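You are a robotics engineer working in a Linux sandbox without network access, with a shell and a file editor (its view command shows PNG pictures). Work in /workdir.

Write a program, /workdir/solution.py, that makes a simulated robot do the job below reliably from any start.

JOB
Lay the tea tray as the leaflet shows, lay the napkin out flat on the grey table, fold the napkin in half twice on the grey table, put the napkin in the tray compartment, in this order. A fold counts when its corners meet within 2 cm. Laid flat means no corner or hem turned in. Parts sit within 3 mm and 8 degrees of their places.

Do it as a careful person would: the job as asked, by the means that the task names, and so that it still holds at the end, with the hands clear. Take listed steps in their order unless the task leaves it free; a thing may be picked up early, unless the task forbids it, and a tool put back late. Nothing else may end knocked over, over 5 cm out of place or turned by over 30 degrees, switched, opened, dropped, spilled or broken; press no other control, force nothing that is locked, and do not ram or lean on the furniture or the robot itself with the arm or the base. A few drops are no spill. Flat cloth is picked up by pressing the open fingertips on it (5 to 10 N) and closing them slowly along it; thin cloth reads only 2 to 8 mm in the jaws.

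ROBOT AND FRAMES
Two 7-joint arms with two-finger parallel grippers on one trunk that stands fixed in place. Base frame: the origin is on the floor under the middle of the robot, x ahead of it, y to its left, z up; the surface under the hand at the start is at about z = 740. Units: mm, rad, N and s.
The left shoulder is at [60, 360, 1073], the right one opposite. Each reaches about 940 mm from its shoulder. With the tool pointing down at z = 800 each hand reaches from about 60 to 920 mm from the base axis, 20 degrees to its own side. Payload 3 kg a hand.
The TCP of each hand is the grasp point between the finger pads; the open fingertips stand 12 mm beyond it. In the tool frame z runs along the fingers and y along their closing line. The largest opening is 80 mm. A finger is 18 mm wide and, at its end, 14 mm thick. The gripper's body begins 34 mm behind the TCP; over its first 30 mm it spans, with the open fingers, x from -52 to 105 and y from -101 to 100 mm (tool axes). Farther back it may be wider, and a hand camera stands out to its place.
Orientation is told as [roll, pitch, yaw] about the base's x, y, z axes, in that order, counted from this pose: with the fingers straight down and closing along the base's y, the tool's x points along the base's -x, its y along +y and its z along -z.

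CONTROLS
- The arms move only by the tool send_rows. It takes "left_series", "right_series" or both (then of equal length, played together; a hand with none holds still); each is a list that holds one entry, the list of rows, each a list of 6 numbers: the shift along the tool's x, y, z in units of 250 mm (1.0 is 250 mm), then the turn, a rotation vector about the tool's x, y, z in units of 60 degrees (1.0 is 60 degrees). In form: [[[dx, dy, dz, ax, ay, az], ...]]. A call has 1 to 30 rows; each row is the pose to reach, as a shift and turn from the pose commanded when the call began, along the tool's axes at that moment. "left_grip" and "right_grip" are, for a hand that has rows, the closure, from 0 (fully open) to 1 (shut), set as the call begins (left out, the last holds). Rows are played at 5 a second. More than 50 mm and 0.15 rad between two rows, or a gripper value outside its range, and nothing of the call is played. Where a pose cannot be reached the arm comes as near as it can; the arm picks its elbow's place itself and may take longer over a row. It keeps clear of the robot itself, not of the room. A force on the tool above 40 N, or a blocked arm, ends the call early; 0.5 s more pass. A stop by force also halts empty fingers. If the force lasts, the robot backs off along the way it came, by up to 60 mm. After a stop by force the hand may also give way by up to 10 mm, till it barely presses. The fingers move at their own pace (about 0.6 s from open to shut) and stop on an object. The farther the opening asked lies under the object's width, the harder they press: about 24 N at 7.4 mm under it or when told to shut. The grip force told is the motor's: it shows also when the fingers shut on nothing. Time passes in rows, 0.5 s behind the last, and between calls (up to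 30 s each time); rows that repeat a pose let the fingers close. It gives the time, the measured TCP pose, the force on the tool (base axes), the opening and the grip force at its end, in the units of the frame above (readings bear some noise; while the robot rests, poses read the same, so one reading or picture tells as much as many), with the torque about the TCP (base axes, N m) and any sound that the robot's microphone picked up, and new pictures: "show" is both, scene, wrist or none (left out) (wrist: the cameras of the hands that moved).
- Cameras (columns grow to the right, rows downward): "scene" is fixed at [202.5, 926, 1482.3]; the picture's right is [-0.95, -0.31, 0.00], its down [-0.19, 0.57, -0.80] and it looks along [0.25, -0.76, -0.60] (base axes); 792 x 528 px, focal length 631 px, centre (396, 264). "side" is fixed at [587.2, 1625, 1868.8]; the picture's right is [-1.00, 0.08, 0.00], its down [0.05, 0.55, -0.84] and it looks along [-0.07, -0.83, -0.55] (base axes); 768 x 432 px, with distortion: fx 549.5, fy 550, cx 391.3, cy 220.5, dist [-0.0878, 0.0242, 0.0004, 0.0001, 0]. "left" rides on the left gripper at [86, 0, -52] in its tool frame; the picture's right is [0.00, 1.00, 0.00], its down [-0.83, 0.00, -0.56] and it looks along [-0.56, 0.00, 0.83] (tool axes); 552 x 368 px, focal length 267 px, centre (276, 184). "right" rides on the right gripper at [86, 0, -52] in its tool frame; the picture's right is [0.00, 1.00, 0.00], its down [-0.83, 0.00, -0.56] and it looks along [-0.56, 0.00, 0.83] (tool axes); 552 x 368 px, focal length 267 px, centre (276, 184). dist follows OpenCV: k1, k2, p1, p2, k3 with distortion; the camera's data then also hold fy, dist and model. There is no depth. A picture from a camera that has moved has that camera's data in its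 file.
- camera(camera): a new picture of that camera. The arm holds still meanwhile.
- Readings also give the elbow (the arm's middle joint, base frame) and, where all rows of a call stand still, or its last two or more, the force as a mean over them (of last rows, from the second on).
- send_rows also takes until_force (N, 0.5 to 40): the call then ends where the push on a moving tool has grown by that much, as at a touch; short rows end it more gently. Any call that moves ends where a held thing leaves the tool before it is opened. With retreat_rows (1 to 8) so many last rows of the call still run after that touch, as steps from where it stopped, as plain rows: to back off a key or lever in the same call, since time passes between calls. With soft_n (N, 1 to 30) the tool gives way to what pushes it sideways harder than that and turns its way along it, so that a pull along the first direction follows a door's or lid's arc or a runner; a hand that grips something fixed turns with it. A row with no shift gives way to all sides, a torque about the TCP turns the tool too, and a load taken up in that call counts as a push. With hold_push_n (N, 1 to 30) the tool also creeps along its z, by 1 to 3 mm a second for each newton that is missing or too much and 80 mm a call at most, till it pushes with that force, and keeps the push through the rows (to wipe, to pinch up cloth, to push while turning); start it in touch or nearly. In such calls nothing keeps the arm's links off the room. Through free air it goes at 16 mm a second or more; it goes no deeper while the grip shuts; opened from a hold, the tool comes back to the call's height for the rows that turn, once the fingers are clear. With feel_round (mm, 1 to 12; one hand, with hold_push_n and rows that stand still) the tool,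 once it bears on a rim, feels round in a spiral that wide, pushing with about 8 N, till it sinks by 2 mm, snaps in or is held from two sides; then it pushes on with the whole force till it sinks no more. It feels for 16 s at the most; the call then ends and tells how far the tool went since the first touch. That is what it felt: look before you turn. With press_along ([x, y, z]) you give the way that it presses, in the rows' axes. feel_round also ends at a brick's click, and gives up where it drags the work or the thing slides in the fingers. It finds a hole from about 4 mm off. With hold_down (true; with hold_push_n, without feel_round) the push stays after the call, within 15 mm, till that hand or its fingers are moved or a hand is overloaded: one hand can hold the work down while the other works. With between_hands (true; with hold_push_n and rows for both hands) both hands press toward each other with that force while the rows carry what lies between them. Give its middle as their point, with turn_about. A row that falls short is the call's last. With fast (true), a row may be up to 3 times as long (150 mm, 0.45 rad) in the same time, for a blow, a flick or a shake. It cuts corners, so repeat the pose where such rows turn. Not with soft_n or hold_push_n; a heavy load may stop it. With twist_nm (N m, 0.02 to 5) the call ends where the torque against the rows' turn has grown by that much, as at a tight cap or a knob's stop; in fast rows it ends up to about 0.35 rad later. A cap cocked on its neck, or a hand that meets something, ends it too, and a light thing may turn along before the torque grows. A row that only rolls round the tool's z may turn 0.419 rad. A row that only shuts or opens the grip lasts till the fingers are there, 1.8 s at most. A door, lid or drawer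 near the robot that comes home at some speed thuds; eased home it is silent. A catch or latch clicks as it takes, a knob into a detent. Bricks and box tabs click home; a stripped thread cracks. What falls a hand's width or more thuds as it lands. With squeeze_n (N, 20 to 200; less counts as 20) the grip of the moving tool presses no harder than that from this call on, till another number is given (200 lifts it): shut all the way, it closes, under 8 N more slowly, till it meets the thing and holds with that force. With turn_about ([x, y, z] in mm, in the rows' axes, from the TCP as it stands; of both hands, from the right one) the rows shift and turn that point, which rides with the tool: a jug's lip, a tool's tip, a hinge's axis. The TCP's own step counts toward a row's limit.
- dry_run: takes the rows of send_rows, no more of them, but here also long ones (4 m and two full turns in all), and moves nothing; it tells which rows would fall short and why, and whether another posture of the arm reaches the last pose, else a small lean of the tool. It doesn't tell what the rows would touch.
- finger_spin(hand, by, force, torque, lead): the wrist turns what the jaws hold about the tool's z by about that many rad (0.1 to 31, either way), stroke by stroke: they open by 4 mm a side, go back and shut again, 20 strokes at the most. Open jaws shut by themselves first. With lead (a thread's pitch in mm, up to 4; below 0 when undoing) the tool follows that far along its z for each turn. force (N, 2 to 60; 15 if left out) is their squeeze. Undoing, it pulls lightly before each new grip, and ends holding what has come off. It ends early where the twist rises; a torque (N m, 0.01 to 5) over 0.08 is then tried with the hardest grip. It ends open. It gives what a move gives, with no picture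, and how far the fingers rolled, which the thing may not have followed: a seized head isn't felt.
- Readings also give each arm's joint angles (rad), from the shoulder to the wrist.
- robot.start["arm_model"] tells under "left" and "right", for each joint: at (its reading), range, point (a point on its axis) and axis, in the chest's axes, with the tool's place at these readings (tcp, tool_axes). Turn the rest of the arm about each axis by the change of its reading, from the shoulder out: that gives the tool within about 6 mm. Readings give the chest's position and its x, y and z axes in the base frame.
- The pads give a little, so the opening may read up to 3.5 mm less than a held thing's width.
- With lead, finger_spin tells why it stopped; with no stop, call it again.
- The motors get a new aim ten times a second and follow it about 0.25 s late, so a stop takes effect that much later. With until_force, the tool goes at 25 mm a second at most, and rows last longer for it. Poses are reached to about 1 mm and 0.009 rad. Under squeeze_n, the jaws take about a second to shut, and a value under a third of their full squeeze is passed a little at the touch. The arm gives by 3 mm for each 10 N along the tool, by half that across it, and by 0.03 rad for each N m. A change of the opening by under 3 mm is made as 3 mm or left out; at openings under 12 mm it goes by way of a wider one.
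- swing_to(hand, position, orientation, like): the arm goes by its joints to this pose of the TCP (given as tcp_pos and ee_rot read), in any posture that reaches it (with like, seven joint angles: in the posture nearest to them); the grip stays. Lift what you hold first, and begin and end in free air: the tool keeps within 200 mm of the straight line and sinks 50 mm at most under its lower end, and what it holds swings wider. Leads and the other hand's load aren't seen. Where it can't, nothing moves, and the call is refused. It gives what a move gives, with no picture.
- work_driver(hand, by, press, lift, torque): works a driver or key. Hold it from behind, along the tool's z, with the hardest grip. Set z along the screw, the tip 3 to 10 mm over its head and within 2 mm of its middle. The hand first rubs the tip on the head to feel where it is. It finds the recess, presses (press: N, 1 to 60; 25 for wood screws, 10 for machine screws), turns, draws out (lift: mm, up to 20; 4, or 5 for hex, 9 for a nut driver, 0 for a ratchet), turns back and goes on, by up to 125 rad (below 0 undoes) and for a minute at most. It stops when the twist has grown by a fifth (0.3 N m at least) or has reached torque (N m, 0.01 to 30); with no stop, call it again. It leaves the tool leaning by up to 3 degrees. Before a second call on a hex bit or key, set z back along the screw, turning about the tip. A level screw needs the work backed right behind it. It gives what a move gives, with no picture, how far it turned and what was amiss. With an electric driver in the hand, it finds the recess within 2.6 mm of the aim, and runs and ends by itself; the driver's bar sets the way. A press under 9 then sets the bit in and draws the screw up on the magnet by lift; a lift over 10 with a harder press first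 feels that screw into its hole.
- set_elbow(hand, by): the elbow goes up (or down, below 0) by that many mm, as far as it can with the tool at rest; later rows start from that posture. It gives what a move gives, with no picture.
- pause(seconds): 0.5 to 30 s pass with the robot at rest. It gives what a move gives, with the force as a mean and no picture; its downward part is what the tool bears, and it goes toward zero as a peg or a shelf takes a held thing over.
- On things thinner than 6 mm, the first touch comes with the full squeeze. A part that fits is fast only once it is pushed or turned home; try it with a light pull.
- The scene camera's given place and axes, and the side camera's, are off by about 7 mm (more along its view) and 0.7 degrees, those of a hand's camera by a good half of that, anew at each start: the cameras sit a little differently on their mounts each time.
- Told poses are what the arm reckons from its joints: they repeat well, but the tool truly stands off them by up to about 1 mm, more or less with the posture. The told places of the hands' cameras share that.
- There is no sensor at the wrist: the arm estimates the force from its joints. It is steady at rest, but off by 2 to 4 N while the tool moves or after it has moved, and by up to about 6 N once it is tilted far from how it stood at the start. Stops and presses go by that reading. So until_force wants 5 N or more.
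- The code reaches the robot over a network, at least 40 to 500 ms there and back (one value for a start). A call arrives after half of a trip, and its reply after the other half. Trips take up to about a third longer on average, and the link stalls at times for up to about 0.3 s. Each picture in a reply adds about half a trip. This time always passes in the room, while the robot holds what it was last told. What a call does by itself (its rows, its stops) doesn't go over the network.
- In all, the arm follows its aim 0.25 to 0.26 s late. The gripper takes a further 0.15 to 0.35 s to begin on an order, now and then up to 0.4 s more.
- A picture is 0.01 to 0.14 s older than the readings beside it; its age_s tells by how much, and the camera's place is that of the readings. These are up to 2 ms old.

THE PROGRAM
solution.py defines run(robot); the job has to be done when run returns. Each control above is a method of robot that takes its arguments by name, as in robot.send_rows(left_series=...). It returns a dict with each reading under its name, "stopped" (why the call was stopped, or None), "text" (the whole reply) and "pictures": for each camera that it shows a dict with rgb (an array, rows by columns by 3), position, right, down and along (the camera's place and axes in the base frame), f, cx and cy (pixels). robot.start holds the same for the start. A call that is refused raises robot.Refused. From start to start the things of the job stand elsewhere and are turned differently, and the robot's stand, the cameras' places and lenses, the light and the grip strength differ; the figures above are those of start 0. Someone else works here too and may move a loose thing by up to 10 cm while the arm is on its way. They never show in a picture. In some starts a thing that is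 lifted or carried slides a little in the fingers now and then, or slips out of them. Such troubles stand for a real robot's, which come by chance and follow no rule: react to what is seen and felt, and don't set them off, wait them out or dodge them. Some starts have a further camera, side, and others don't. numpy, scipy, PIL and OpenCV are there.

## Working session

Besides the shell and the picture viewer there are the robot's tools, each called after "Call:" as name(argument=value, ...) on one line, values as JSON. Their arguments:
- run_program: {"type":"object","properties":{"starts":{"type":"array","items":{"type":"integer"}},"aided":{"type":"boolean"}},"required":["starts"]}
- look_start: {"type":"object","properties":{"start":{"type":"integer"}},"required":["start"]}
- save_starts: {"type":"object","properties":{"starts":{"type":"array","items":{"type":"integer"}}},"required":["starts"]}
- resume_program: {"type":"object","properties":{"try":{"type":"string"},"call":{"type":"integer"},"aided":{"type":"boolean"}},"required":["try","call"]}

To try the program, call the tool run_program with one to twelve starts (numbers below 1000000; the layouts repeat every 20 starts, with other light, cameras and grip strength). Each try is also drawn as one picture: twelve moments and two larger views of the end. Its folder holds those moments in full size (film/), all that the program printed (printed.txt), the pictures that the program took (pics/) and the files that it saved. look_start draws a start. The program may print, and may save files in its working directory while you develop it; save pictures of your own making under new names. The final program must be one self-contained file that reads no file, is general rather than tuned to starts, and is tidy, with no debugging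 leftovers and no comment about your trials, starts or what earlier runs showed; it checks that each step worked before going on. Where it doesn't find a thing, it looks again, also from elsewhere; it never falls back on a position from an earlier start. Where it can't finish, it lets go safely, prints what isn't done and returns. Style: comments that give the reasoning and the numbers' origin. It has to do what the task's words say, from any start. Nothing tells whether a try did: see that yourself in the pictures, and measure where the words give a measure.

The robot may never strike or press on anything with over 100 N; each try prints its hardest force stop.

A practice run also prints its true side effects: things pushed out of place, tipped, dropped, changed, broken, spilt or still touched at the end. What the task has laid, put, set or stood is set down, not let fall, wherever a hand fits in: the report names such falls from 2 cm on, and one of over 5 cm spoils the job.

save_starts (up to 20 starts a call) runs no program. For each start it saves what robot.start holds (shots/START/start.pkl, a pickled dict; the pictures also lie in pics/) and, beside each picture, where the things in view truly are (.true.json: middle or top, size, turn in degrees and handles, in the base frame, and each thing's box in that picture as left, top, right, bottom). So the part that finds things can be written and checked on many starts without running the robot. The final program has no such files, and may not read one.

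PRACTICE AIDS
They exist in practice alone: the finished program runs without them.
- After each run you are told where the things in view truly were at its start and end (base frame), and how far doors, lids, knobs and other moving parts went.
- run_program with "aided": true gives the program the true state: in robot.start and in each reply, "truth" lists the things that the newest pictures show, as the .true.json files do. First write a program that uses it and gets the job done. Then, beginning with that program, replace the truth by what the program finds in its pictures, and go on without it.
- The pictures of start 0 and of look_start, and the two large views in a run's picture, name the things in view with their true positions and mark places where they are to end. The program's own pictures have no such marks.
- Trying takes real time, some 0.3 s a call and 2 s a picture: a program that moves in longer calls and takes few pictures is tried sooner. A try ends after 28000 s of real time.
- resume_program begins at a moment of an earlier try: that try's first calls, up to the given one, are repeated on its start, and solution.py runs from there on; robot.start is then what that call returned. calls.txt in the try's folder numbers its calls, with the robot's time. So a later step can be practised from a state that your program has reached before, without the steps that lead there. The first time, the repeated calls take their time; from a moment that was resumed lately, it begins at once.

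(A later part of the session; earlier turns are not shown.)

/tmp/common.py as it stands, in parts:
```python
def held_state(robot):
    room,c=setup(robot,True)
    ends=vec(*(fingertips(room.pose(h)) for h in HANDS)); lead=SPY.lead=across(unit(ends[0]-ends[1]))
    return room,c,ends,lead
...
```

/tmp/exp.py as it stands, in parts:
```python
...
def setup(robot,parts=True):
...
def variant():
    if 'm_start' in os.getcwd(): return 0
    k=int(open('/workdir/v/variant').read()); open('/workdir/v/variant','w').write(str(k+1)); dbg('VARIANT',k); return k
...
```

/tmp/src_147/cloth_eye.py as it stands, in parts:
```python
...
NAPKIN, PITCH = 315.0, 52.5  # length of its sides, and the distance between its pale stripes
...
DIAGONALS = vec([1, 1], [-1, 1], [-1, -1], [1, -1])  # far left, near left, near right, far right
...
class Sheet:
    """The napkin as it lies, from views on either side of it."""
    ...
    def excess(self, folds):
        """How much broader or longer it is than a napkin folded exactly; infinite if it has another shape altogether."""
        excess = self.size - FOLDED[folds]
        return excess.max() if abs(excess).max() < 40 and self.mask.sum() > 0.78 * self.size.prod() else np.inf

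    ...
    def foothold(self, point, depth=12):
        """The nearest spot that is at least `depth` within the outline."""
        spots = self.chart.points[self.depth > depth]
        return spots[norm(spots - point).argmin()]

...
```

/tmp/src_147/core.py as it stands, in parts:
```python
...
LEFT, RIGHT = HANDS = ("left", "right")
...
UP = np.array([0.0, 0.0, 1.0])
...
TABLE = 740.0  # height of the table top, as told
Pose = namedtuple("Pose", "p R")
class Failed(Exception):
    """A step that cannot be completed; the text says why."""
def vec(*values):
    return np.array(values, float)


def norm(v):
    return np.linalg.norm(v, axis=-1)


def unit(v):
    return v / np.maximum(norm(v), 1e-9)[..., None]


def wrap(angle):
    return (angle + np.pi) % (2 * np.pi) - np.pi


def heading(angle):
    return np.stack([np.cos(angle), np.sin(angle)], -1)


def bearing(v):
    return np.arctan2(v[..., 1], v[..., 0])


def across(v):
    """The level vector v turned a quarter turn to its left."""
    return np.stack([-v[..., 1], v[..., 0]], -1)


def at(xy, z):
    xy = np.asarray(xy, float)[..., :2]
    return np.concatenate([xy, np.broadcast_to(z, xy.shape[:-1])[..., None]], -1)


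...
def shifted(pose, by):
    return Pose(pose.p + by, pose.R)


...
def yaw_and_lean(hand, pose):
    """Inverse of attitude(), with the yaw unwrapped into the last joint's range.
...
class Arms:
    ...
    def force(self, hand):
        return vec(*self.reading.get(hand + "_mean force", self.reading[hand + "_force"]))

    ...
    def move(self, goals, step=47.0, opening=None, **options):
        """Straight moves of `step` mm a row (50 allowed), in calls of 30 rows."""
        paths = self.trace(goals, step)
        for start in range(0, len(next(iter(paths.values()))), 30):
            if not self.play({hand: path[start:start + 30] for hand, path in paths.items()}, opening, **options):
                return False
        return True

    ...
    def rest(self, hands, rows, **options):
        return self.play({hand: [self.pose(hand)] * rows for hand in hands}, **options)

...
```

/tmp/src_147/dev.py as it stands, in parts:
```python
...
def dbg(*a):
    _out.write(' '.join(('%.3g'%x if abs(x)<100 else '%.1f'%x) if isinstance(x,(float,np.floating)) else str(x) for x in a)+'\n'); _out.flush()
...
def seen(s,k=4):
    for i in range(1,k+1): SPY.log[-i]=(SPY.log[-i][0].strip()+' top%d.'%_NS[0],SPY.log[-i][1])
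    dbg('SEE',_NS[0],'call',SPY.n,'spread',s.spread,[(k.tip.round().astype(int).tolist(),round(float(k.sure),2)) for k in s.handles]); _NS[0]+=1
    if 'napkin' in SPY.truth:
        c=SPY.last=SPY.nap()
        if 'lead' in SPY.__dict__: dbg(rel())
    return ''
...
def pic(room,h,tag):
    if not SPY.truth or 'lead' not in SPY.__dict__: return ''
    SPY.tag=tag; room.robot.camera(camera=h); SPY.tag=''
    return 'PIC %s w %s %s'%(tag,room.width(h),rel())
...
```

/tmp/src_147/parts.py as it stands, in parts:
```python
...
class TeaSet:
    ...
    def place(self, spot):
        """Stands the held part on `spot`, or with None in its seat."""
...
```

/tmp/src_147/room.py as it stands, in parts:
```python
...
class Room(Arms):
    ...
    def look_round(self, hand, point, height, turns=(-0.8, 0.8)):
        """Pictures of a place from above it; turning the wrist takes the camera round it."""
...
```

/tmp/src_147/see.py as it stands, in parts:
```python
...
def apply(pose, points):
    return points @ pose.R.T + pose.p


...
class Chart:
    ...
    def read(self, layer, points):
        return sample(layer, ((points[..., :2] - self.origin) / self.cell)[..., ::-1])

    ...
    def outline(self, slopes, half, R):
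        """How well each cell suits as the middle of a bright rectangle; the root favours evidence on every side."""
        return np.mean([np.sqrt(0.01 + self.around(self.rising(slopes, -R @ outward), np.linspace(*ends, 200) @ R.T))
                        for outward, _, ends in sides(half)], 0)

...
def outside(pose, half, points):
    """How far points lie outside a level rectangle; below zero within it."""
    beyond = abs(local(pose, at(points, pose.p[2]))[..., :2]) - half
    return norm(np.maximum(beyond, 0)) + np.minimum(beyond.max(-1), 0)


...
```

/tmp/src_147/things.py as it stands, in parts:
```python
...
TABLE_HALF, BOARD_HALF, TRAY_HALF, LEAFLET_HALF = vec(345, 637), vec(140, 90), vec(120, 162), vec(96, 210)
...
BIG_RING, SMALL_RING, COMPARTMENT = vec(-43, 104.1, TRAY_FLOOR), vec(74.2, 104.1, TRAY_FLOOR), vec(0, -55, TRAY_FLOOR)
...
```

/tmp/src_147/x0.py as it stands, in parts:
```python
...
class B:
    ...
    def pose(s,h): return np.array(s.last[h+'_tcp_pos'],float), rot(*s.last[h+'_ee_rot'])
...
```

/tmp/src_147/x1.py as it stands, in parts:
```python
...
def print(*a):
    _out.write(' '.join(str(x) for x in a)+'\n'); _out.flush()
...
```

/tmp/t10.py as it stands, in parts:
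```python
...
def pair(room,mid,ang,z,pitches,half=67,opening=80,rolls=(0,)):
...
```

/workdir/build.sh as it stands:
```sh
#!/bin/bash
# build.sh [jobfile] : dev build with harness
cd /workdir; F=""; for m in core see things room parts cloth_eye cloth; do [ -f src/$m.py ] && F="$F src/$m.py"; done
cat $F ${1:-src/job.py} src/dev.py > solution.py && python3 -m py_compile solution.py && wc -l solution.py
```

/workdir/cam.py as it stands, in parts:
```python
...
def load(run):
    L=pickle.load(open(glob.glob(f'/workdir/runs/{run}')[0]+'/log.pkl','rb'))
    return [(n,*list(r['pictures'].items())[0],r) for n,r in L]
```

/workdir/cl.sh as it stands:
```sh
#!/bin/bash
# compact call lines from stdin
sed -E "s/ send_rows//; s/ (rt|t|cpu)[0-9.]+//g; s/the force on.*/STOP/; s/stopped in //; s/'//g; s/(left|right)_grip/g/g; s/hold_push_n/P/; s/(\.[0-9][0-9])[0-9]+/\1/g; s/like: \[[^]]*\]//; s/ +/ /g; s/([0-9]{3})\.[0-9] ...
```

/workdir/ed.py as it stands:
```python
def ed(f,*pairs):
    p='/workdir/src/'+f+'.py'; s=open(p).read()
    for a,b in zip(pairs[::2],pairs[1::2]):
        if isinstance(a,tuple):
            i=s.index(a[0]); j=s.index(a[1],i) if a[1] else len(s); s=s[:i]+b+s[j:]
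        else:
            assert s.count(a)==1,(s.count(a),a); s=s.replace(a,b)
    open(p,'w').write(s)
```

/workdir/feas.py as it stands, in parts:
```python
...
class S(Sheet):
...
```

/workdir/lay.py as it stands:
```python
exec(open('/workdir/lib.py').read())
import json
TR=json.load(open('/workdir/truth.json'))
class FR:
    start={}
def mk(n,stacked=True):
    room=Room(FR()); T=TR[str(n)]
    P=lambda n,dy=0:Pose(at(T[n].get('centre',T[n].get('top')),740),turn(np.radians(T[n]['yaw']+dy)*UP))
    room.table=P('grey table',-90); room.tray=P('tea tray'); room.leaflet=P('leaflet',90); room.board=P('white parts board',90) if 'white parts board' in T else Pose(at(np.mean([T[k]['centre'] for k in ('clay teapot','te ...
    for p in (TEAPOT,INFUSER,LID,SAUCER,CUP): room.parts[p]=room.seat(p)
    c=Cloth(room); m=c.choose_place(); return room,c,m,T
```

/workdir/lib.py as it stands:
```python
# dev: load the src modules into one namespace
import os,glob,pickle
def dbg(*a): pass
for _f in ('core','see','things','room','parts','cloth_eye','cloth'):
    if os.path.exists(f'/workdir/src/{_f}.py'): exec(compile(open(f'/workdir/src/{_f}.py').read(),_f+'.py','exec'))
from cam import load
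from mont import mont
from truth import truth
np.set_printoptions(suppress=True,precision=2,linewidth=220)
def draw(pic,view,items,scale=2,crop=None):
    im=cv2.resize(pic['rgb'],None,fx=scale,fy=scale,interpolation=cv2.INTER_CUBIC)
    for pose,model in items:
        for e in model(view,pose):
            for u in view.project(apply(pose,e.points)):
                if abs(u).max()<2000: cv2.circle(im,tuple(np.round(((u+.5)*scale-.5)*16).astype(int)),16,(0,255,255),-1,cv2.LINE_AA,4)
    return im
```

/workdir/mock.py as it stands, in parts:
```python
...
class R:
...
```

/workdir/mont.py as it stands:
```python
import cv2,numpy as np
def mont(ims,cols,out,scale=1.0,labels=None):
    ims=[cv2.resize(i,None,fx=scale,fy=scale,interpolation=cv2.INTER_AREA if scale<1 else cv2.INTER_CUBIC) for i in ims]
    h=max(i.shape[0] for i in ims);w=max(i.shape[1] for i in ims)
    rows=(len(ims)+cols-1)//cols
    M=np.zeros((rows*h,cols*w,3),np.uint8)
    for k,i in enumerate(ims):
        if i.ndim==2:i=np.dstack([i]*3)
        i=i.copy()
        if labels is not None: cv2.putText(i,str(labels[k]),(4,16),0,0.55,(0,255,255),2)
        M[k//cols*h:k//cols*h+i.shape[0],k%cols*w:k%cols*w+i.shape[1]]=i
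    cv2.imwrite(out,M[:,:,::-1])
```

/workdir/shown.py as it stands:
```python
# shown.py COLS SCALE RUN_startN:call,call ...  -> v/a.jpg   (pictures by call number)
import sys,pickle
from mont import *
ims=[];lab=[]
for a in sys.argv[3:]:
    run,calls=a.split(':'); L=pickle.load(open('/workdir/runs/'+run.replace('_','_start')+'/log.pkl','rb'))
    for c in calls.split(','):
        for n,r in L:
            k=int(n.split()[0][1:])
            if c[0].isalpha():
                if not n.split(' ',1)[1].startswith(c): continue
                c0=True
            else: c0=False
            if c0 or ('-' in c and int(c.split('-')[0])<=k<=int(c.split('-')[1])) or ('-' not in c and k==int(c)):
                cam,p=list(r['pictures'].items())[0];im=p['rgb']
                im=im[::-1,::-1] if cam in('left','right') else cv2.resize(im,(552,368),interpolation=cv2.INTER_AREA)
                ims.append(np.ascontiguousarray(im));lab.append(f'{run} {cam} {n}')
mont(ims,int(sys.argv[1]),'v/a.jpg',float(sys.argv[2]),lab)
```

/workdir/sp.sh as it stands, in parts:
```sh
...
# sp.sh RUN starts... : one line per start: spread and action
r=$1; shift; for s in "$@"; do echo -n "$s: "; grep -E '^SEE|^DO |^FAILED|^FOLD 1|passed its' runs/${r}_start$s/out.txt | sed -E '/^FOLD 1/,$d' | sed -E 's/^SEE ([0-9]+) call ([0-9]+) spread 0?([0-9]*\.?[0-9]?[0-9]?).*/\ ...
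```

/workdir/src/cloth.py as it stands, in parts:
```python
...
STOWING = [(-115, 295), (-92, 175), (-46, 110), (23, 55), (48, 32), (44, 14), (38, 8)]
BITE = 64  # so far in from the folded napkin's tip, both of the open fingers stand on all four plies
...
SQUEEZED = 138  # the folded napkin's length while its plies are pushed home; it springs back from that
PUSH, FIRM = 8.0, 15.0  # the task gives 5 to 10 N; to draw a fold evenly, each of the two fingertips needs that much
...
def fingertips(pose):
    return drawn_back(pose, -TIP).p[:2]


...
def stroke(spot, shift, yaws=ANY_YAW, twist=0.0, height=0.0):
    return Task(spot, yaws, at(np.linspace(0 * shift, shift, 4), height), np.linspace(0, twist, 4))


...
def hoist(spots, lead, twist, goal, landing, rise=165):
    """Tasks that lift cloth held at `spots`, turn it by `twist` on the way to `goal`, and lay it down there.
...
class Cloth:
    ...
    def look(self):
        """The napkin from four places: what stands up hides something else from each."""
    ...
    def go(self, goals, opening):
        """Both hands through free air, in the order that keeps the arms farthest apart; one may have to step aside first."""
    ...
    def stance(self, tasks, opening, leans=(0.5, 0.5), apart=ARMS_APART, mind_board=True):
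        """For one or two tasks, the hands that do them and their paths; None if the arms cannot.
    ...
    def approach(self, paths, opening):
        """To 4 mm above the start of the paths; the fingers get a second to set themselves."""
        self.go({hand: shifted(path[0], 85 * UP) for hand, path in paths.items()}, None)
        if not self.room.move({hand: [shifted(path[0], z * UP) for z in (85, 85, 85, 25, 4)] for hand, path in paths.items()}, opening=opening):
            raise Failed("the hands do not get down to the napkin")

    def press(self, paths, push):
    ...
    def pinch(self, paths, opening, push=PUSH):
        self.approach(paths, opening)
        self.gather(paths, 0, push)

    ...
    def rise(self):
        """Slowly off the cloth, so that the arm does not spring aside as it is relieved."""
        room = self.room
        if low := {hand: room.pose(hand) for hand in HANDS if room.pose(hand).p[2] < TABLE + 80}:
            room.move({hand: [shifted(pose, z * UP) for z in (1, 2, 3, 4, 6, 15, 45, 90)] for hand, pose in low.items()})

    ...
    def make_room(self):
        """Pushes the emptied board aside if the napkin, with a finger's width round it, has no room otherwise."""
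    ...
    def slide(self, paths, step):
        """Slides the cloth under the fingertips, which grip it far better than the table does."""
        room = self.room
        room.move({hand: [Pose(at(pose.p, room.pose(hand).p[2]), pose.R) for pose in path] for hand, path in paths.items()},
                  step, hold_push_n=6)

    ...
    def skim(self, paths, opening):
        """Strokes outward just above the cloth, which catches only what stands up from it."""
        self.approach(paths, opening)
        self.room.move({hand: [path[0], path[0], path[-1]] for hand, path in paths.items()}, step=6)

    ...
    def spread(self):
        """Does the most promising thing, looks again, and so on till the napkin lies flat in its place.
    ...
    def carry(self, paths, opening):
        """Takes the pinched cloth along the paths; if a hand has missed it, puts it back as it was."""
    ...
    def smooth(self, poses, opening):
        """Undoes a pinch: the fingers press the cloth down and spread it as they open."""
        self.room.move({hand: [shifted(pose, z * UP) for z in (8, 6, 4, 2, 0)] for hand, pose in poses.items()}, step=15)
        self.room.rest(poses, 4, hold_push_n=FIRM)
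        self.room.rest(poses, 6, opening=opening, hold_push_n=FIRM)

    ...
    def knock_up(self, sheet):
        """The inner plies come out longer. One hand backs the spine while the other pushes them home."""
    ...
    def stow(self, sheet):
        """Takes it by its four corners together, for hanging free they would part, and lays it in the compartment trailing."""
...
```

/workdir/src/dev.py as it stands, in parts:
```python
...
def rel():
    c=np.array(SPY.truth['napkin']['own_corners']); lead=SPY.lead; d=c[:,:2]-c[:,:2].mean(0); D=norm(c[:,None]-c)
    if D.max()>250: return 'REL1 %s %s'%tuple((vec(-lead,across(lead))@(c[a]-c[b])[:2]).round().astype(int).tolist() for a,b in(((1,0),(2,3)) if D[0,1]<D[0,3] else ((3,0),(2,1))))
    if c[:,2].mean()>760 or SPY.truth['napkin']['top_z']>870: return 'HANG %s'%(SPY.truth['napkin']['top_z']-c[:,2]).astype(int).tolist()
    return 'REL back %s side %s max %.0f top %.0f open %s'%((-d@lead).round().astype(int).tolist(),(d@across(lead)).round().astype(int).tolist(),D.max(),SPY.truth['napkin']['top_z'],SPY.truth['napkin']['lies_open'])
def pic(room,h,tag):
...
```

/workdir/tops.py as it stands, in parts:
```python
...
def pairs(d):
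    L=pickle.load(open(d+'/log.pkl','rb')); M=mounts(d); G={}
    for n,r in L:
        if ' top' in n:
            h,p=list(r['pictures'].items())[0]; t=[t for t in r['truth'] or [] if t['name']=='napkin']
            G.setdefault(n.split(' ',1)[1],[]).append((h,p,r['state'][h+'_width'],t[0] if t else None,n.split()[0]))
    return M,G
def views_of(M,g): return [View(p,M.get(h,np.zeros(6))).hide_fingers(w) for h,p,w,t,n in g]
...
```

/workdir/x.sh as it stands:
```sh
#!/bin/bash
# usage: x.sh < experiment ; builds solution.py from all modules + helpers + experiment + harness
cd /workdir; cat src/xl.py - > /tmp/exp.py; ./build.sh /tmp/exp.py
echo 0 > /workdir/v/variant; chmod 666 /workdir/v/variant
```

View /workdir/v/a.jpg

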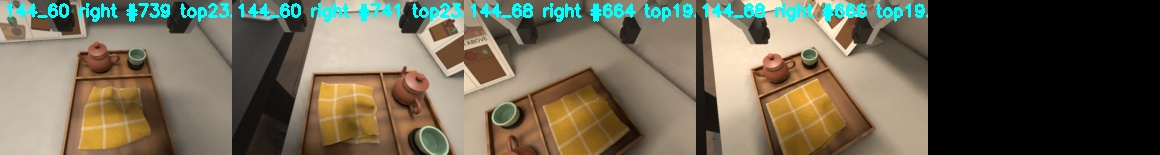

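```bash
cd /workdir && cat > /tmp/ed6.py <<'E'
from ed import ed
ed('cloth',
('    def slide(self','    def skim('),'''    def slide(self, paths, step):
        """Slides the cloth under the fingertips, which grip it far better than the table does."""
        room = self.room
        for slower in (1, 2, 3, 3):  # an arm that digs in is stopped, and goes on from there
            if room.move({hand: [Pose(at(pose.p, room.pose(hand).p[2]), pose.R) for pose in path] for hand, path in paths.items()},
                         step / slower, hold_push_n=6) or not room.reading["stopped"]:
                return
            passed = min(np.argmin([norm(pose.p - room.pose(hand).p) for pose in path]) for hand, path in paths.items())
            paths = {hand: path[passed + 1:] or path[-1:] for hand, path in paths.items()}

    def drag(self, paths, opening):
        self.approach(paths, opening)
        self.press(paths, 6)
        self.slide({hand: path[1:] for hand, path in paths.items()}, 12)

    def scrape(self, paths, opening):
        """Over the table's edge, where a flap drops from under the cloth, and back, which opens it."""
        [path] = paths.values()
        self.drag(paths, opening)
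        self.room.rest(paths, 4, hold_push_n=6)
        self.slide({hand: [shifted(path[-1], vec(40, 0, 0))] for hand in paths}, 6)
        # Pushed any farther the cloth would crumple, so it is towed the rest of the way by its far part.
        way = (path[0].p - path[-1].p)[:2] - vec(30, 0)
        tows = (self.stance([stroke(fingertips(path[-1]) + vec(ahead, 0), way, yaws)], opening)
                for yaws in (facing(way), ANY_YAW) for ahead in (230, 195, 160))
        if tow := next(filter(None, tows), None):
            self.rise()
            self.drag(tow, opening)

''',
'grip = vec(spot[0] + 65 + np.clip(most, 0, 50), 0.3','grip = vec(spot[0] + 65, 0.3',
'''            if hem <= 7 or outside(table, TABLE_HALF, spot) > -8:  # nor is a hem to be judged that hangs over the edge
''','''            if hem <= 7:
''',
'''    def remedies(self''','''    def tows(self, sheet):
        """Ways to draw it back from the table's edge by its far part: see spread()."""
        far, way = sheet.tips[[0, 3]], vec(np.clip(self.place[0] + NAPKIN / 2 - sheet.outline[:, 0].max(), 20, 200), 0)
        for inset in (0, 0.25, 0.5):
            spots = far + inset * (sheet.middle - far)
            for held in (spots, [spots.mean(0)]):
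                yield 50 + 5 * way[0] + len(held) - inset, self.drag, "tow", [stroke(sheet.foothold(spot), way) for spot in held], 0

    def remedies(self''',
'''            if sheet.spread > max(0.8 - 0.04 * stalled, 0.6):
''','''            if outside(self.room.table, TABLE_HALF, sheet.outline).max() > -4:  # what hangs down cannot be judged
                choices += self.tows(sheet)
            elif sheet.spread > max(0.8 - 0.04 * stalled, 0.6):
''',
'(room.force(hand)[2] - 4) for','(room.force(hand)[2] - 2.5) for',
'''        # The fingers have to graze the table: the arm gives by 0.3 mm for each newton, and reads 4 N at the first touch.''',
'''        # The fingers have to pass just clear of the table; the arm gives by 0.3 mm for each newton.''',
'SWEEP = [(101, 11), (114, 4), (122, -1)]','SWEEP = [(101, 11), (114, 4), (122, 1)]',
'STOWING = [(-115, 295), (-92, 175), (-46, 110), (23, 55), (48, 32), (44, 14), (38, 8)]','STOWING = [(-115, 295), (-92, 175), (-36, 110), (33, 55), (58, 32), (54, 14), (48, 8)]',
"BITE = 64  # so far in from the folded napkin's tip, both of the open fingers stand on all four plies",
"BITE = vec(44, 34)  # so far within the far and the right hems, both open fingers stand on all four plies; the lowest is short",
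'''            [task] = hoist((tip - BITE * lead)[None]''','''            [task] = hoist(spot[None]''',
'''        lead = unit(tip - sheet.frame.mean(0))
''','''        lead = unit(tip - sheet.frame.mean(0))
        spot = tip - BITE @ heading(bearing(lead) + vec(1, -1) * np.pi / 4)
''')
E
python3 /tmp/ed6.py; cat > /tmp/e12.py <<'E'
def op(room,c,k):
    s=c.look(); f=s.frame; mid=f.mean(0); tip=max(f,key=lambda p:p@DIAGONALS[3]); diag=unit(tip-mid); tail,hem=heading(bearing(diag)+vec(1,-1)*np.pi/4)
    goal=vec(470,70,TABLE); tw=-bearing(tail)
    if k=='A':
        [t]=hoist((tip-BITE@vec(tail,hem))[None],diag,tw,goal,STOWING,295); t=t._replace(yaws=facing(diag))
    else:
        lead={'D':-hem,'B':-tail,'C':tail,'E':hem}[k]; e=(f@lead).max()-mid@lead-(58 if k in 'DB' else 62)
        [t]=hoist((mid+e*lead)[None],lead,tw,goal,[(-100,250),(-100,125),(-45,85),(e+10,45),(e+25,30),(e+12,16),(e,8)],250)
    paths=c.stance([t],80,(0.13,0.13)); [h]=paths; dbg('PIC op',k)
    c.pinch(paths,80,FIRM); c.carry({h:paths[h][:-1]},80); SPY.lead=vec(-1,0)
    c.smooth({h:shifted(paths[h][-1],-8*UP)},76); c.rise()
def run(robot):
    room,c,ends,lead=held_state(robot); v=variant()
    room.rest(HANDS,3,opening=60); c.rise()
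    for k in ('AADD','DDCE')[v]: op(room,c,k)
    c.look()
E
cat /tmp/common.py /tmp/e12.py | ./x.sh
```

```text
2288 solution.py
```

Call:
resume_program(try="129_start4", call=188, aided=true)

```text
start 4: the program ran to its end; ended at 581 s after 109 calls; force stops 0; side effects: none; picture: runs/148_start4/film.png
truly, at the start (base frame, mm): tea tray middle [487.0, -267.0, 752.0], turned -155.0 degrees; clay teapot middle [574.0, 445.0, 779.0], turned -70.0 degrees; tea infuser middle [434.0, 510.0, 773.0], turned -89.0 degrees; teapot lid middle [435.0, 426.0, 763.0], turned -89.0 degrees; cup saucer middle [319.0, 388.0, 756.0], turned 29.0 degrees; tea cup middle [351.0, 514.0, 769.0], turned -89.0 degrees; napkin middle [508.0, 66.0, 761.0], its own corners [[414.0, 42.0, 741.0], [453.0, 141.0, 741.0], [524.0, 125.0, 743.0], [541.0, -47.0, 741.0]], 28% lying open; grey table top [585.0, 58.0, 740.0], turned 90.0 degrees; tray compartment top [464.0, -217.0, 748.0], turned -155.0 degrees; leaflet middle [809.0, 93.0, 873.0], turned -90.0 degrees
truly, at the end (base frame, mm): tea tray middle [487.0, -267.0, 752.0], turned -155.0 degrees; clay teapot middle [574.0, 445.0, 779.0], turned -70.0 degrees; tea infuser middle [434.0, 510.0, 773.0], turned -89.0 degrees; teapot lid middle [435.0, 426.0, 763.0], turned -89.0 degrees; cup saucer middle [319.0, 388.0, 756.0], turned 29.0 degrees; tea cup middle [351.0, 514.0, 769.0], turned -89.0 degrees; napkin middle [464.0, 62.0, 749.0], its own corners [[551.0, 17.0, 741.0], [547.0, -8.0, 741.0], [540.0, -15.0, 741.0], [519.0, 72.0, 740.0]], 22% lying open; grey table top [585.0, 58.0, 740.0], turned 90.0 degrees; tray compartment top [464.0, -217.0, 748.0], turned -155.0 degrees; leaflet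 middle [809.0, 93.0, 873.0], turned -90.0 degrees; white parts board middle [449.0, 469.0, 744.0], turned -89.0 degrees
```

Call:
resume_program(try="129_start4", call=188, aided=true)

```text
start 4: the program ran to its end; ended at 578 s after 108 calls; force stops 0; side effects: none; picture: runs/149_start4/film.png
truly, at the start (base frame, mm): tea tray middle [487.0, -267.0, 752.0], turned -155.0 degrees; clay teapot middle [574.0, 445.0, 779.0], turned -70.0 degrees; tea infuser middle [434.0, 510.0, 773.0], turned -89.0 degrees; teapot lid middle [435.0, 426.0, 763.0], turned -89.0 degrees; cup saucer middle [319.0, 388.0, 756.0], turned 29.0 degrees; tea cup middle [351.0, 514.0, 769.0], turned -89.0 degrees; napkin middle [508.0, 66.0, 761.0], its own corners [[414.0, 42.0, 741.0], [453.0, 141.0, 741.0], [524.0, 125.0, 743.0], [541.0, -47.0, 741.0]], 28% lying open; grey table top [585.0, 58.0, 740.0], turned 90.0 degrees; tray compartment top [464.0, -217.0, 748.0], turned -155.0 degrees; leaflet middle [809.0, 93.0, 873.0], turned -90.0 degrees
truly, at the end (base frame, mm): tea tray middle [487.0, -267.0, 752.0], turned -155.0 degrees; clay teapot middle [574.0, 445.0, 779.0], turned -70.0 degrees; tea infuser middle [434.0, 510.0, 773.0], turned -89.0 degrees; teapot lid middle [435.0, 426.0, 763.0], turned -89.0 degrees; cup saucer middle [319.0, 388.0, 756.0], turned 29.0 degrees; tea cup middle [351.0, 514.0, 769.0], turned -89.0 degrees; napkin middle [468.0, 62.0, 748.0], its own corners [[547.0, 11.0, 741.0], [547.0, -1.0, 741.0], [548.0, -4.0, 741.0], [530.0, 27.0, 741.0]], 23% lying open; grey table top [585.0, 58.0, 740.0], turned 90.0 degrees; tray compartment top [464.0, -217.0, 748.0], turned -155.0 degrees; leaflet middle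 [809.0, 93.0, 873.0], turned -90.0 degrees; white parts board middle [449.0, 469.0, 744.0], turned -89.0 degrees
```

```bash
cd /workdir; for r in 148 149; do grep -hE '^PIC op|^PIC hang|^REL|passed its|Failed|Error' runs/${r}_*/out.txt | sed -E 's/PIC //; s/REL back//; s/ side//; s/.*passed its.*/!/' | tr -d ',()' | cut -c1-100; done; python3 tops.py 148 "" ":" 0.5 5; cp v/a.jpg v/b.jpg; python3 tops.py 149 "" ":" 0.5 5; python3 -c "
import cv2,numpy as np
cv2.imwrite('v/a.jpg',np.vstack([cv2.imread('v/b.jpg'),cv2.imread('v/a.jpg')]))"
```

```text
 [7 2 3 -12] [-4 -4 4 4] max 21 top 760 open 0.26
op A
hang w 4.3 HANG [30 11 13 56]
 [10 0 -1 -9] [-1 7 16 -21] max 38 top 776 open 0.22
op A
hang w 5.0 HANG [41 25 29 39]
 [-5 12 11 -19] [1 0 11 -12] max 38 top 778 open 0.22
op D
hang w 6.8 HANG [85 83 87 65]
 [5 16 12 -32] [-19 18 34 -34] max 81 top 773 open 0.23
op D
hang w 5.8 HANG [93 100 103 63]
 [12 8 1 -20] [0 24 32 -56] max 90 top 772 open 0.22
 [7 2 3 -12] [-4 -4 4 4] max 21 top 760 open 0.26
op D
hang w 6.8 HANG [101 96 99 115]
 [5 2 4 -12] [-3 -5 -1 10] max 21 top 778 open 0.21
op D
hang w 4.7 HANG [106 103 105 118]
 [5 1 4 -10] [-4 -5 -1 9] max 20 top 788 open 0.17
op C
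hang w 6.5 HANG [70 67 72 80]
 [3 0 -2 -2] [-8 -1 13 -4] max 22 top 767 open 0.21
op E
hang w 11.2 HANG [58 58 57 81]
 [4 4 5 -13] [-3 9 12 -19] max 36 top 768 open 0.23
```

View /workdir/v/a.jpg

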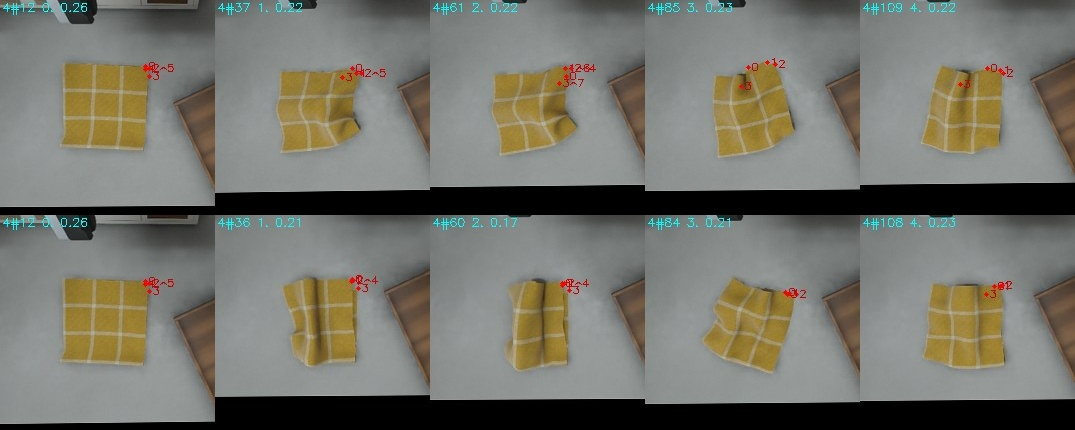

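```bash
cd /workdir && grep -n "camera" runs/149_start4/out.txt | sed -n '5,11p' | awk '{print $2}' | tr '\n' ' '; sed -n '/^PIC op D/,/^SEE 1/p' runs/149_start4/out.txt | head -22 | grep "send_rows" | tail -8 | ./cl.sh 100 | sed 's/\]\[[^]]*\]/]/'; python3 - <<'E'
import pickle,cv2,numpy as np
L=pickle.load(open('/workdir/runs/149_start4/log.pkl','rb'))
ims=[list(r['pictures'].values())[0]['rgb'][::-1,::-1] for n,r in L[4:10]]
a=[cv2.resize(im[40:340,126:426],(300,300)) for im in ims[:2]]+[cv2.resize(im[100:300,x:x+200],(300,300),interpolation=cv2.INTER_CUBIC) for im,x in zip(ims[2:4],(270,60))]
cv2.imwrite('/workdir/v/a.jpg',np.hstack(a)[...,::-1])
E
```

```text
#21 #23 #32 #33 #35 #36 #45  #20 L[520,90.1,777.1] w6.8 F[0.3,0.4,0.3] 
 #22 L[522,89.3,1003.7] w6.8 F[0.3,-0.7,-1.1] 
 #24 L[469,105,768.8] w6.8 F[-0.1,-0.6,1.3] 
 #25 L[471,92.4,756.5] w6.8 F[0.1,-1.1,6.6] 
 #26 {P: 15.0} L[471,92.2,755.8] w6.8 F[-0.83,-0.07,13.53] 
 #27 {g: 0.05, P: 15.0} L[471,92.3,754.7] w76.0 F[-1.22,1.81,13.58] 
 #28 L[470,92.4,838.1] w76.3 F[0.3,-0.1,0.5] 
 #29 {g: 0.0} L[470,91.8,890.8] w79.9 F[-0.4,-1.3,0.4] 
```

View /workdir/v/a.jpg

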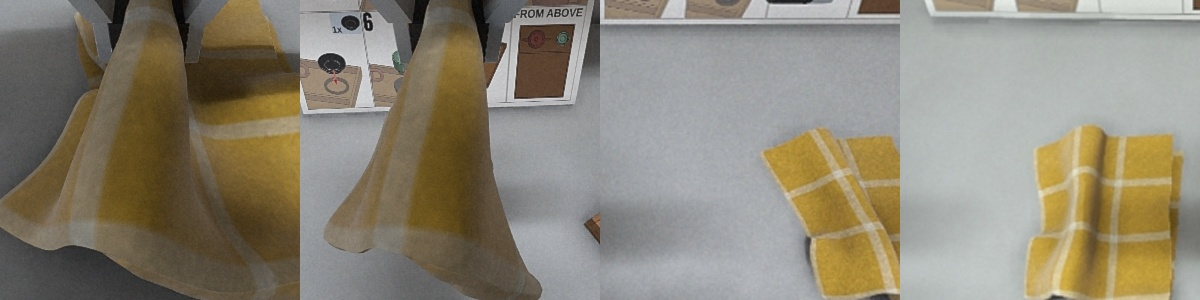

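```bash
cd /workdir && cat > /tmp/p1.py <<'E'
exec(open('/workdir/tops.py').read().split("if __name__")[0])
M,G=pairs('runs/149_start4')
for g in list(G.values())[:3]:
    s=Sheet(views_of(M,g),vec(480,60)); o=s.outline
    print([(int(x),int(o[abs(o[:,0]-x)<2,1].min()),int(o[abs(o[:,0]-x)<2,1].max())) for x in s.middle[0]+vec(-65,-30,0,30,65)])
E
python3 /tmp/p1.py;  sed -n '/^PIC op D/,/^SEE 1/p' runs/149_start4/out.txt | head -10 | grep "hold_push" | ./cl.sh 100 | sed 's/\]\[[^]]*\]/]/'; grep hold_push runs/125_start4/out.txt | ./cl.sh 100 | sed 's/\]\[[^]]*\]/]/'; grep PIC runs/125_start4/out.txt | tail -2
```

```text
[(456, -12, 148), (491, -14, 147), (521, -15, 145), (551, -17, 143), (586, -18, 141)]
[(406, -13, 109), (441, -14, 105), (471, -14, 113), (501, -15, 124), (536, -11, 127)]
[(403, 18, 128), (438, 18, 124), (468, 18, 96), (498, 18, 113), (533, 19, 132)]
 #18 {P: 15.0} L[523,88.1,755.1] w79.6 F[-2.37,1.94,13.92] 
 #19 {g: 1.0, P: 15.0} L[524,87.0,754.7] w7.2 F[-0.65,0.11,14.97] 
 #21 {P: 15.0} R[483,66.5,754.6] w79.9 F[-1.89,-0.67,13.69] 
 #22 {g: 1.0, P: 15.0} R[485,66.8,755.1] w6.8 F[1.09,0.07,15.18] 
 #33 {P: 15.0} R[444,-226,766.2] w3.2 F[0.09,-1.05,15.6] 
 #34 {g: 0.0, P: 15.0} R[443,-227,762.8] w79.9 F[-2.17,-1.23,12.14] 
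PIC open w 79.9 REL back [8, -12, 7, -3] side [-8, 3, 3, 2] max 23 top 778 open 0.22
PIC end w 79.9 REL back [8, -12, 6, -3] side [-8, 3, 3, 2] max 23 top 778 open 0.22
```

```bash
cd /workdir && cat > /tmp/e12.py <<'E'
def op(room,c,depth):
    s=c.look(); f=s.frame; mid=f.mean(0); tip=max(f,key=lambda p:p@DIAGONALS[3]); diag=unit(tip-mid); E=unit(np.roll(f,-1,0)-f); lead=E[E[:,1].argmax()]
    goal=vec(470,70,TABLE); tw=np.pi/2-bearing(lead); e=(f@lead).max()-mid@lead-depth
    [t]=hoist((mid+e*lead)[None],lead,tw,goal,[(e-30,165),(e-30,70),(e+5,45),(e+12,30),(e+4,16),(e,8)],165)
    paths=c.stance([t],80,(0.13,0.13)); [h]=paths; dbg('PIC op',depth)
    c.pinch(paths,80,FIRM); c.carry({h:paths[h][:-1]},80); SPY.lead=vec(-1,0)
    c.smooth({h:shifted(paths[h][-1],-8*UP)},80); dbg(pic(room,h,'xopen'))
    c.slide({h:[shifted(room.pose(h),vec(0,15,0))]},5); dbg(pic(room,h,'xslid'))
    room.move({h:[shifted(room.pose(h),z*UP) for z in (1,2,3,4,6,15,30)]}); dbg(pic(room,h,'xup')); c.rise()
    s=c.look(); spot=vec(s.middle[0],s.outline[abs(s.outline[:,0]-s.middle[0])<5,1].max()-8)
    paths=c.stance([stroke(spot,vec(0,45),facing(vec(0,1)))],50); c.drag(paths,50); dbg(pic(room,max(paths),'xdrag')); c.rise()
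def run(robot):
    room,c,ends,lead=held_state(robot)
    room.rest(HANDS,3,opening=60); c.rise()
    for k in (80,68): op(room,c,k)
    c.look()
E
cat /tmp/common.py /tmp/e12.py | ./x.sh
```

```text
2288 solution.py
```

Call:
resume_program(try="129_start4", call=188, aided=true)

```text
start 4: the program ran to its end; ended at 543 s after 104 calls; force stops 0; side effects: none; picture: runs/150_start4/film.png
truly, at the start (base frame, mm): tea tray middle [487.0, -267.0, 752.0], turned -155.0 degrees; clay teapot middle [574.0, 445.0, 779.0], turned -70.0 degrees; tea infuser middle [434.0, 510.0, 773.0], turned -89.0 degrees; teapot lid middle [435.0, 426.0, 763.0], turned -89.0 degrees; cup saucer middle [319.0, 388.0, 756.0], turned 29.0 degrees; tea cup middle [351.0, 514.0, 769.0], turned -89.0 degrees; napkin middle [508.0, 66.0, 761.0], its own corners [[414.0, 42.0, 741.0], [453.0, 141.0, 741.0], [524.0, 125.0, 743.0], [541.0, -47.0, 741.0]], 28% lying open; grey table top [585.0, 58.0, 740.0], turned 90.0 degrees; tray compartment top [464.0, -217.0, 748.0], turned -155.0 degrees; leaflet middle [809.0, 93.0, 873.0], turned -90.0 degrees
truly, at the end (base frame, mm): tea tray middle [487.0, -267.0, 752.0], turned -155.0 degrees; clay teapot middle [574.0, 445.0, 779.0], turned -70.0 degrees; tea infuser middle [434.0, 510.0, 773.0], turned -89.0 degrees; teapot lid middle [435.0, 426.0, 763.0], turned -89.0 degrees; cup saucer middle [319.0, 388.0, 756.0], turned 29.0 degrees; tea cup middle [351.0, 514.0, 769.0], turned -89.0 degrees; napkin middle [444.0, 123.0, 751.0], its own corners [[491.0, 98.0, 741.0], [551.0, 64.0, 741.0], [574.0, 66.0, 745.0], [464.0, 82.0, 741.0]], 27% lying open; grey table top [585.0, 58.0, 740.0], turned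 90.0 degrees; tray compartment top [464.0, -217.0, 748.0], turned -155.0 degrees; leaflet middle [809.0, 93.0, 873.0], turned -90.0 degrees; white parts board middle [449.0, 469.0, 744.0], turned -89.0 degrees
```

```bash
cd /workdir; grep -hE '^PIC op|^PIC hang|^PIC x|^REL|passed its|Failed|Error' runs/150_*/out.txt | sed -E 's/PIC //; s/REL back//; s/ side//; s/.*passed its.*/!/' | tr -d ',()' | cut -c1-100; python3 tops.py 150 "" ":" 0.5 5; cp v/a.jpg v/b.jpg; python3 shown.py 4 0.48 150_4:xopen,xup; python3 -c "
import cv2,numpy as np
a,b=cv2.imread('v/b.jpg'),cv2.imread('v/a.jpg'); n=min(a.shape[1],b.shape[1])
cv2.imwrite('v/a.jpg',np.vstack([a[:,:n],b[:,:n]]))"
```

```text
 [7 2 3 -12] [-4 -4 4 4] max 21 top 760 open 0.26
op 80
hang w 3.2 HANG [85 84 71 102]
xopen w 79.2  [7 3 7 -16] [-3 -3 -1 8] max 25 top 789 open 0.2
xslid w 79.9  [6 3 7 -17] [-3 -3 -1 7] max 25 top 787 open 0.2
xup w 79.9  [6 4 6 -16] [-3 -3 0 6] max 25 top 782 open 0.22
 [6 4 6 -16] [-3 -3 0 6] max 25 top 782 open 0.22
xdrag w 50.0  [6 5 9 -19] [-2 -4 -2 8] max 30 top 786 open 0.22
 [6 5 8 -19] [-2 -4 -2 9] max 29 top 784 open 0.22
op 68
hang w 4.0 HANG [189 82 77 189]
xopen w 79.2  [-31 33 54 -55] [-17 3 10 4] max 109 top 791 open 0.26
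xslid w 79.9  [-30 32 54 -56] [-18 4 10 2] max 109 top 791 open 0.26
xup w 79.9  [-31 33 54 -56] [-18 4 12 1] max 111 top 793 open 0.26
 [-31 33 54 -56] [-18 4 12 1] max 111 top 793 open 0.26
xdrag w 50.0  [-29 31 54 -56] [-21 13 11 -4] max 111 top 790 open 0.27
 [-29 31 54 -56] [-20 14 12 -4] max 111 top 791 open 0.27
```

View /workdir/v/a.jpg

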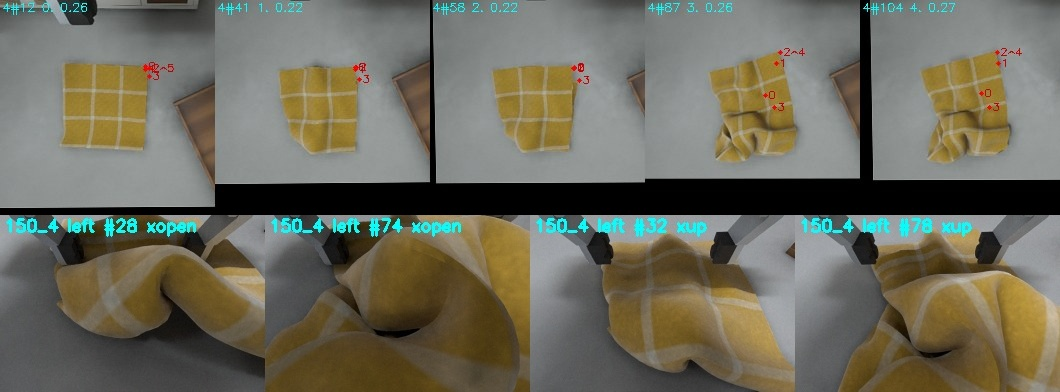

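```bash
cd /workdir && cat > /tmp/ed7.py <<'E'
from ed import ed
ed('cloth_eye',
'''    def paleness(self''','''    def side(self, way):
        """The middle of the frame's side that looks most that way, and the way it looks."""
        middles = (self.frame + np.roll(self.frame, 1, 0)) / 2
        outward = unit(middles - middles.mean(0))
        return max(zip(middles, outward), key=lambda pair: pair[1] @ way)

    def paleness(self''')
ed('cloth',
('STOWING = ','# A tucked edge'),'''# In the compartment the hand ends by going back, which lays the short flap beyond the pinch out forward.
STOWING = [(-50, 230), (-35, 85), (33, 45), (48, 30), (35, 16), (23, 8)]
BITE = 58  # half the largest opening, a finger, and 4 mm of cloth beyond it
''',
('''        room, edges = self.room, unit(np.roll(sheet.frame''','''            if paths := self.stance(tasks, 30):'''),
'''        room, (spine, way), (tail, _) = self.room, sheet.side(vec(-1, 0)), sheet.side(vec(1, 0))
        if sheet.excess(2) == np.inf:
            return
        for aside in (42, 12):  # by preference toward the open hems, where the corners are
            tasks = [stroke(start + aside * across(way), end - start, facing(way))
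                     for start, end in ((spine + 19 * way, spine + 9 * way), (tail - 19 * way, spine - (SQUEEZED + 9) * way))]
''',
'for h in paths], spine - tail)','for h in paths], norm(spine - tail))',
('    def stow(self','        dbg(seen(sheet, 2), sheet.size)\n'),'''    def stow(self, sheet):
        """Takes it by a ridge beside the first crease, which leaves the four corners as they are, and lays it in trailing."""
        room, (crease, lead) = self.room, sheet.side(vec(0, 1))
        for twist in sorted(wrap(bearing(room.tray.R[:, 0]) + np.arange(4) * np.pi / 2 - bearing(lead)), key=abs):
            tasks = hoist((crease - BITE * lead)[None], lead, twist, apply(room.tray, COMPARTMENT), STOWING, STOWING[0][1])
            if paths := self.stance(tasks, 80, (0.13, 0.13)):
                break
        else:
            raise Failed("no hand gets from the napkin to the compartment")
        dbg("STOW", twist, list(paths))
        [(hand, path)], way = paths.items(), heading(bearing(lead) + twist)
        down = shifted(path[-1], -STOWING[-1][1] * UP)
        self.pinch(paths, 80, FIRM)
        self.carry({hand: path[:-1]}, 80)
        dbg(setattr(SPY, 'lead', heading(bearing(SPY.lead) + twist)))
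        self.smooth({hand: down}, 80)
        dbg(pic(room, hand, 'xopen'))
        self.rise()
        # If the flap has slipped from under its finger, half the ridge still stands: astride it, the fingers open once more.
        sheet = self.look_in_tray()
        ahead = (sheet.outline - fingertips(down))[abs((sheet.outline - fingertips(down)) @ across(way)) < 10] @ way
        if 110 < np.ptp(ahead) < 148:
            astride = shifted(down, at((ahead.max() - 40) * way, 2))
            self.approach({hand: [astride]}, 46)
            self.smooth({hand: astride}, 80)
            dbg(pic(room, hand, 'xagain'))

    def look_in_tray(self):
        middle = apply(self.room.tray, COMPARTMENT)
        self.go({}, 80)
        sheet = Sheet(self.room.look_round(RIGHT, middle, 250), middle[:2], middle[2])
        dbg(seen(sheet, 2), 'SIZE', sheet.size)
        return sheet

    def stowed(self):
        room, middle = self.room, apply(self.room.tray, COMPARTMENT)
        try:
            sheet = self.look_in_tray()
        except Failed:
            return False
''',
'        dbg(seen(sheet, 2), sheet.size)\n','',
'if 110 < np.ptp(ahead) < 148:','if len(ahead) and 110 < np.ptp(ahead) < 148:')
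E
python3 /tmp/ed7.py; cat > /tmp/f10.py <<'E'
exec(open('/workdir/feas.py').read().split('def one')[0])
class Stop(Exception): pass
def one(L):
    room,c,m,T=mk(L)
    if m<20: c.push_board=lambda g: setattr(room,'board',Pose(g,room.board.R)); c.make_room()
    def stop(p,*a): c.p=p; raise Stop
    c.approach=stop
    try: c.stow(S(vec(max(c.place[0]-20,440)-39,c.place[1]-np.clip(c.place[1],-50,50))+DIAGONALS*82))
    except Stop: [(h,p)]=c.p.items(); return '%d%s%.1f'%(L,h[0],norm(yaw_and_lean(h,p[0])[1]))
    except Failed: return '%dFAIL'%L
with Pool(2) as P: print(*P.map(one,range(20)))
E
timeout 120 python3 /tmp/f10.py; cat > /tmp/e13.py <<'E'
def run(robot):
    room,c=setup(robot,2); s=c.look(); list(c.tows(s)); SPY.lead=vec(-1,0); c.knock_up(s); SPY._r.i['right']=1; c.stow(s)
E
./x.sh < /tmp/e13.py; timeout 100 python3 mock.py 144_61 486; grep -v "^  #\|^NAP\|^PIC\|^REL\|^$" /tmp/m_start61/out.txt | cut -c1-80 | tail -n +4; ./build.sh
```

```text
0r0.0 1r0.0 2r0.0 3r0.0 4r0.0 5r0.0 6r0.0 7r0.0 8r0.0 9r0.0 10r0.0 11r0.0 12l0.1 13r0.0 14r0.0 15r0.0 16r0.0 17r0.0 18r0.0 19r0.0
2240 solution.py
           ^^^^^
NameError: name 'inset' is not defined. Did you mean: 'input'?

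calls 3 time 3 Traceback (most recent call last):
  File "/workdir/solution.py", line 2202, in run
    try: _run(SPY)
         ~~~~^^^^^
  File "/workdir/solution.py", line 2152, in run
    room,c=setup(robot,2); s=c.look(); list(c.tows(s)); SPY.lead=vec(-1,0); c.knock_up(s); SPY._r.i['right']=1; c.stow(s)
                                                                            ~~~~~~~~~~^^^
  File "/workdir/solution.py", line 2058, in knock_up
    dbg("KNOCK", inset, [round(norm(yaw_and_lean(h, paths[h][0])[1]), 2) for h in paths], norm(spine - tail))
                 ^^^^^
NameError: name 'inset' is not defined. Did you mean: 'input'?


SEE 0 call 7 spread 0.263 [([619, 115], 1.0), ([470, 142], 1.0), ([442, -13], 1.
Traceback (most recent call last):
  File "/workdir/solution.py", line 2202, in run
    try: _run(SPY)
         ~~~~^^^^^
  File "/workdir/solution.py", line 2152, in run
    room,c=setup(robot,2); s=c.look(); list(c.tows(s)); SPY.lead=vec(-1,0); c.kn
                                                                            ~~~~
  File "/workdir/solution.py", line 2058, in knock_up
    dbg("KNOCK", inset, [round(norm(yaw_and_lean(h, paths[h][0])[1]), 2) for h i
                 ^^^^^
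NameError: name 'inset' is not defined. Did you mean: 'input'?
2239 solution.py
```

```bash
cd /workdir && sed -i 's/dbg("KNOCK", inset,/dbg("KNOCK", aside,/' src/cloth.py; ./x.sh < /tmp/e13.py; timeout 100 python3 mock.py 144_61 486 | tail -3; for s in 33 34 14; do grep -E "^FLAWS" runs/147_start$s/out.txt | sed -n '8,16p' | sed -E 's/^FLAWS \[\(?([^)]*).*/\1/' | tr -d ',' | tr '\n' '|'; echo; done; python3 tops.py 147 33,34 "8:15:2" 0.6 4; sed -n '/^FOLD 1/,/^SEE/p' runs/147_start14/out.txt | grep -E "^FOLD|^SHUT|^PIC" | cut -c1-120
```

```text
2240 solution.py
calls 35 time 4 ok
30 58 560 141|37 0 629 93|36 0 633 96|35 -6 658 -78|9 61 563 80|35 0 647 101|23 46 639 87|22 41 642 85|37 0 640 -184|
36 -2 712 96|35 -8 709 154|36 -8 708 153|36 -12 713 94|35 -5 712 109|34 -7 714 92|40 -9 716 88|40 -4 716 85|40 -4 717 83|
40 0 390 315|40 -3 331 288|39 -2 332 287|40 3 330 282|26 0 626 323|26 0 685 279|19 0 701 291|17 0 397 308|35 0 362 303|
FOLD 1 lean [np.float64(0.0), np.float64(0.13)] -1.1 0 0 20 40
SHUT0 [166, 160, -158, -161]
SHUT ['r', 'l'] off [-1.1, -0.7] w [2.0, 2.0] draw [-22, -19, 14, 16] lat [4, -1, -1, 1]
PIC lift w 2.0 REL1 [289, -2] [283, 4]
PIC hang w 2.0 REL1 [10, -1] [2, 1]
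```

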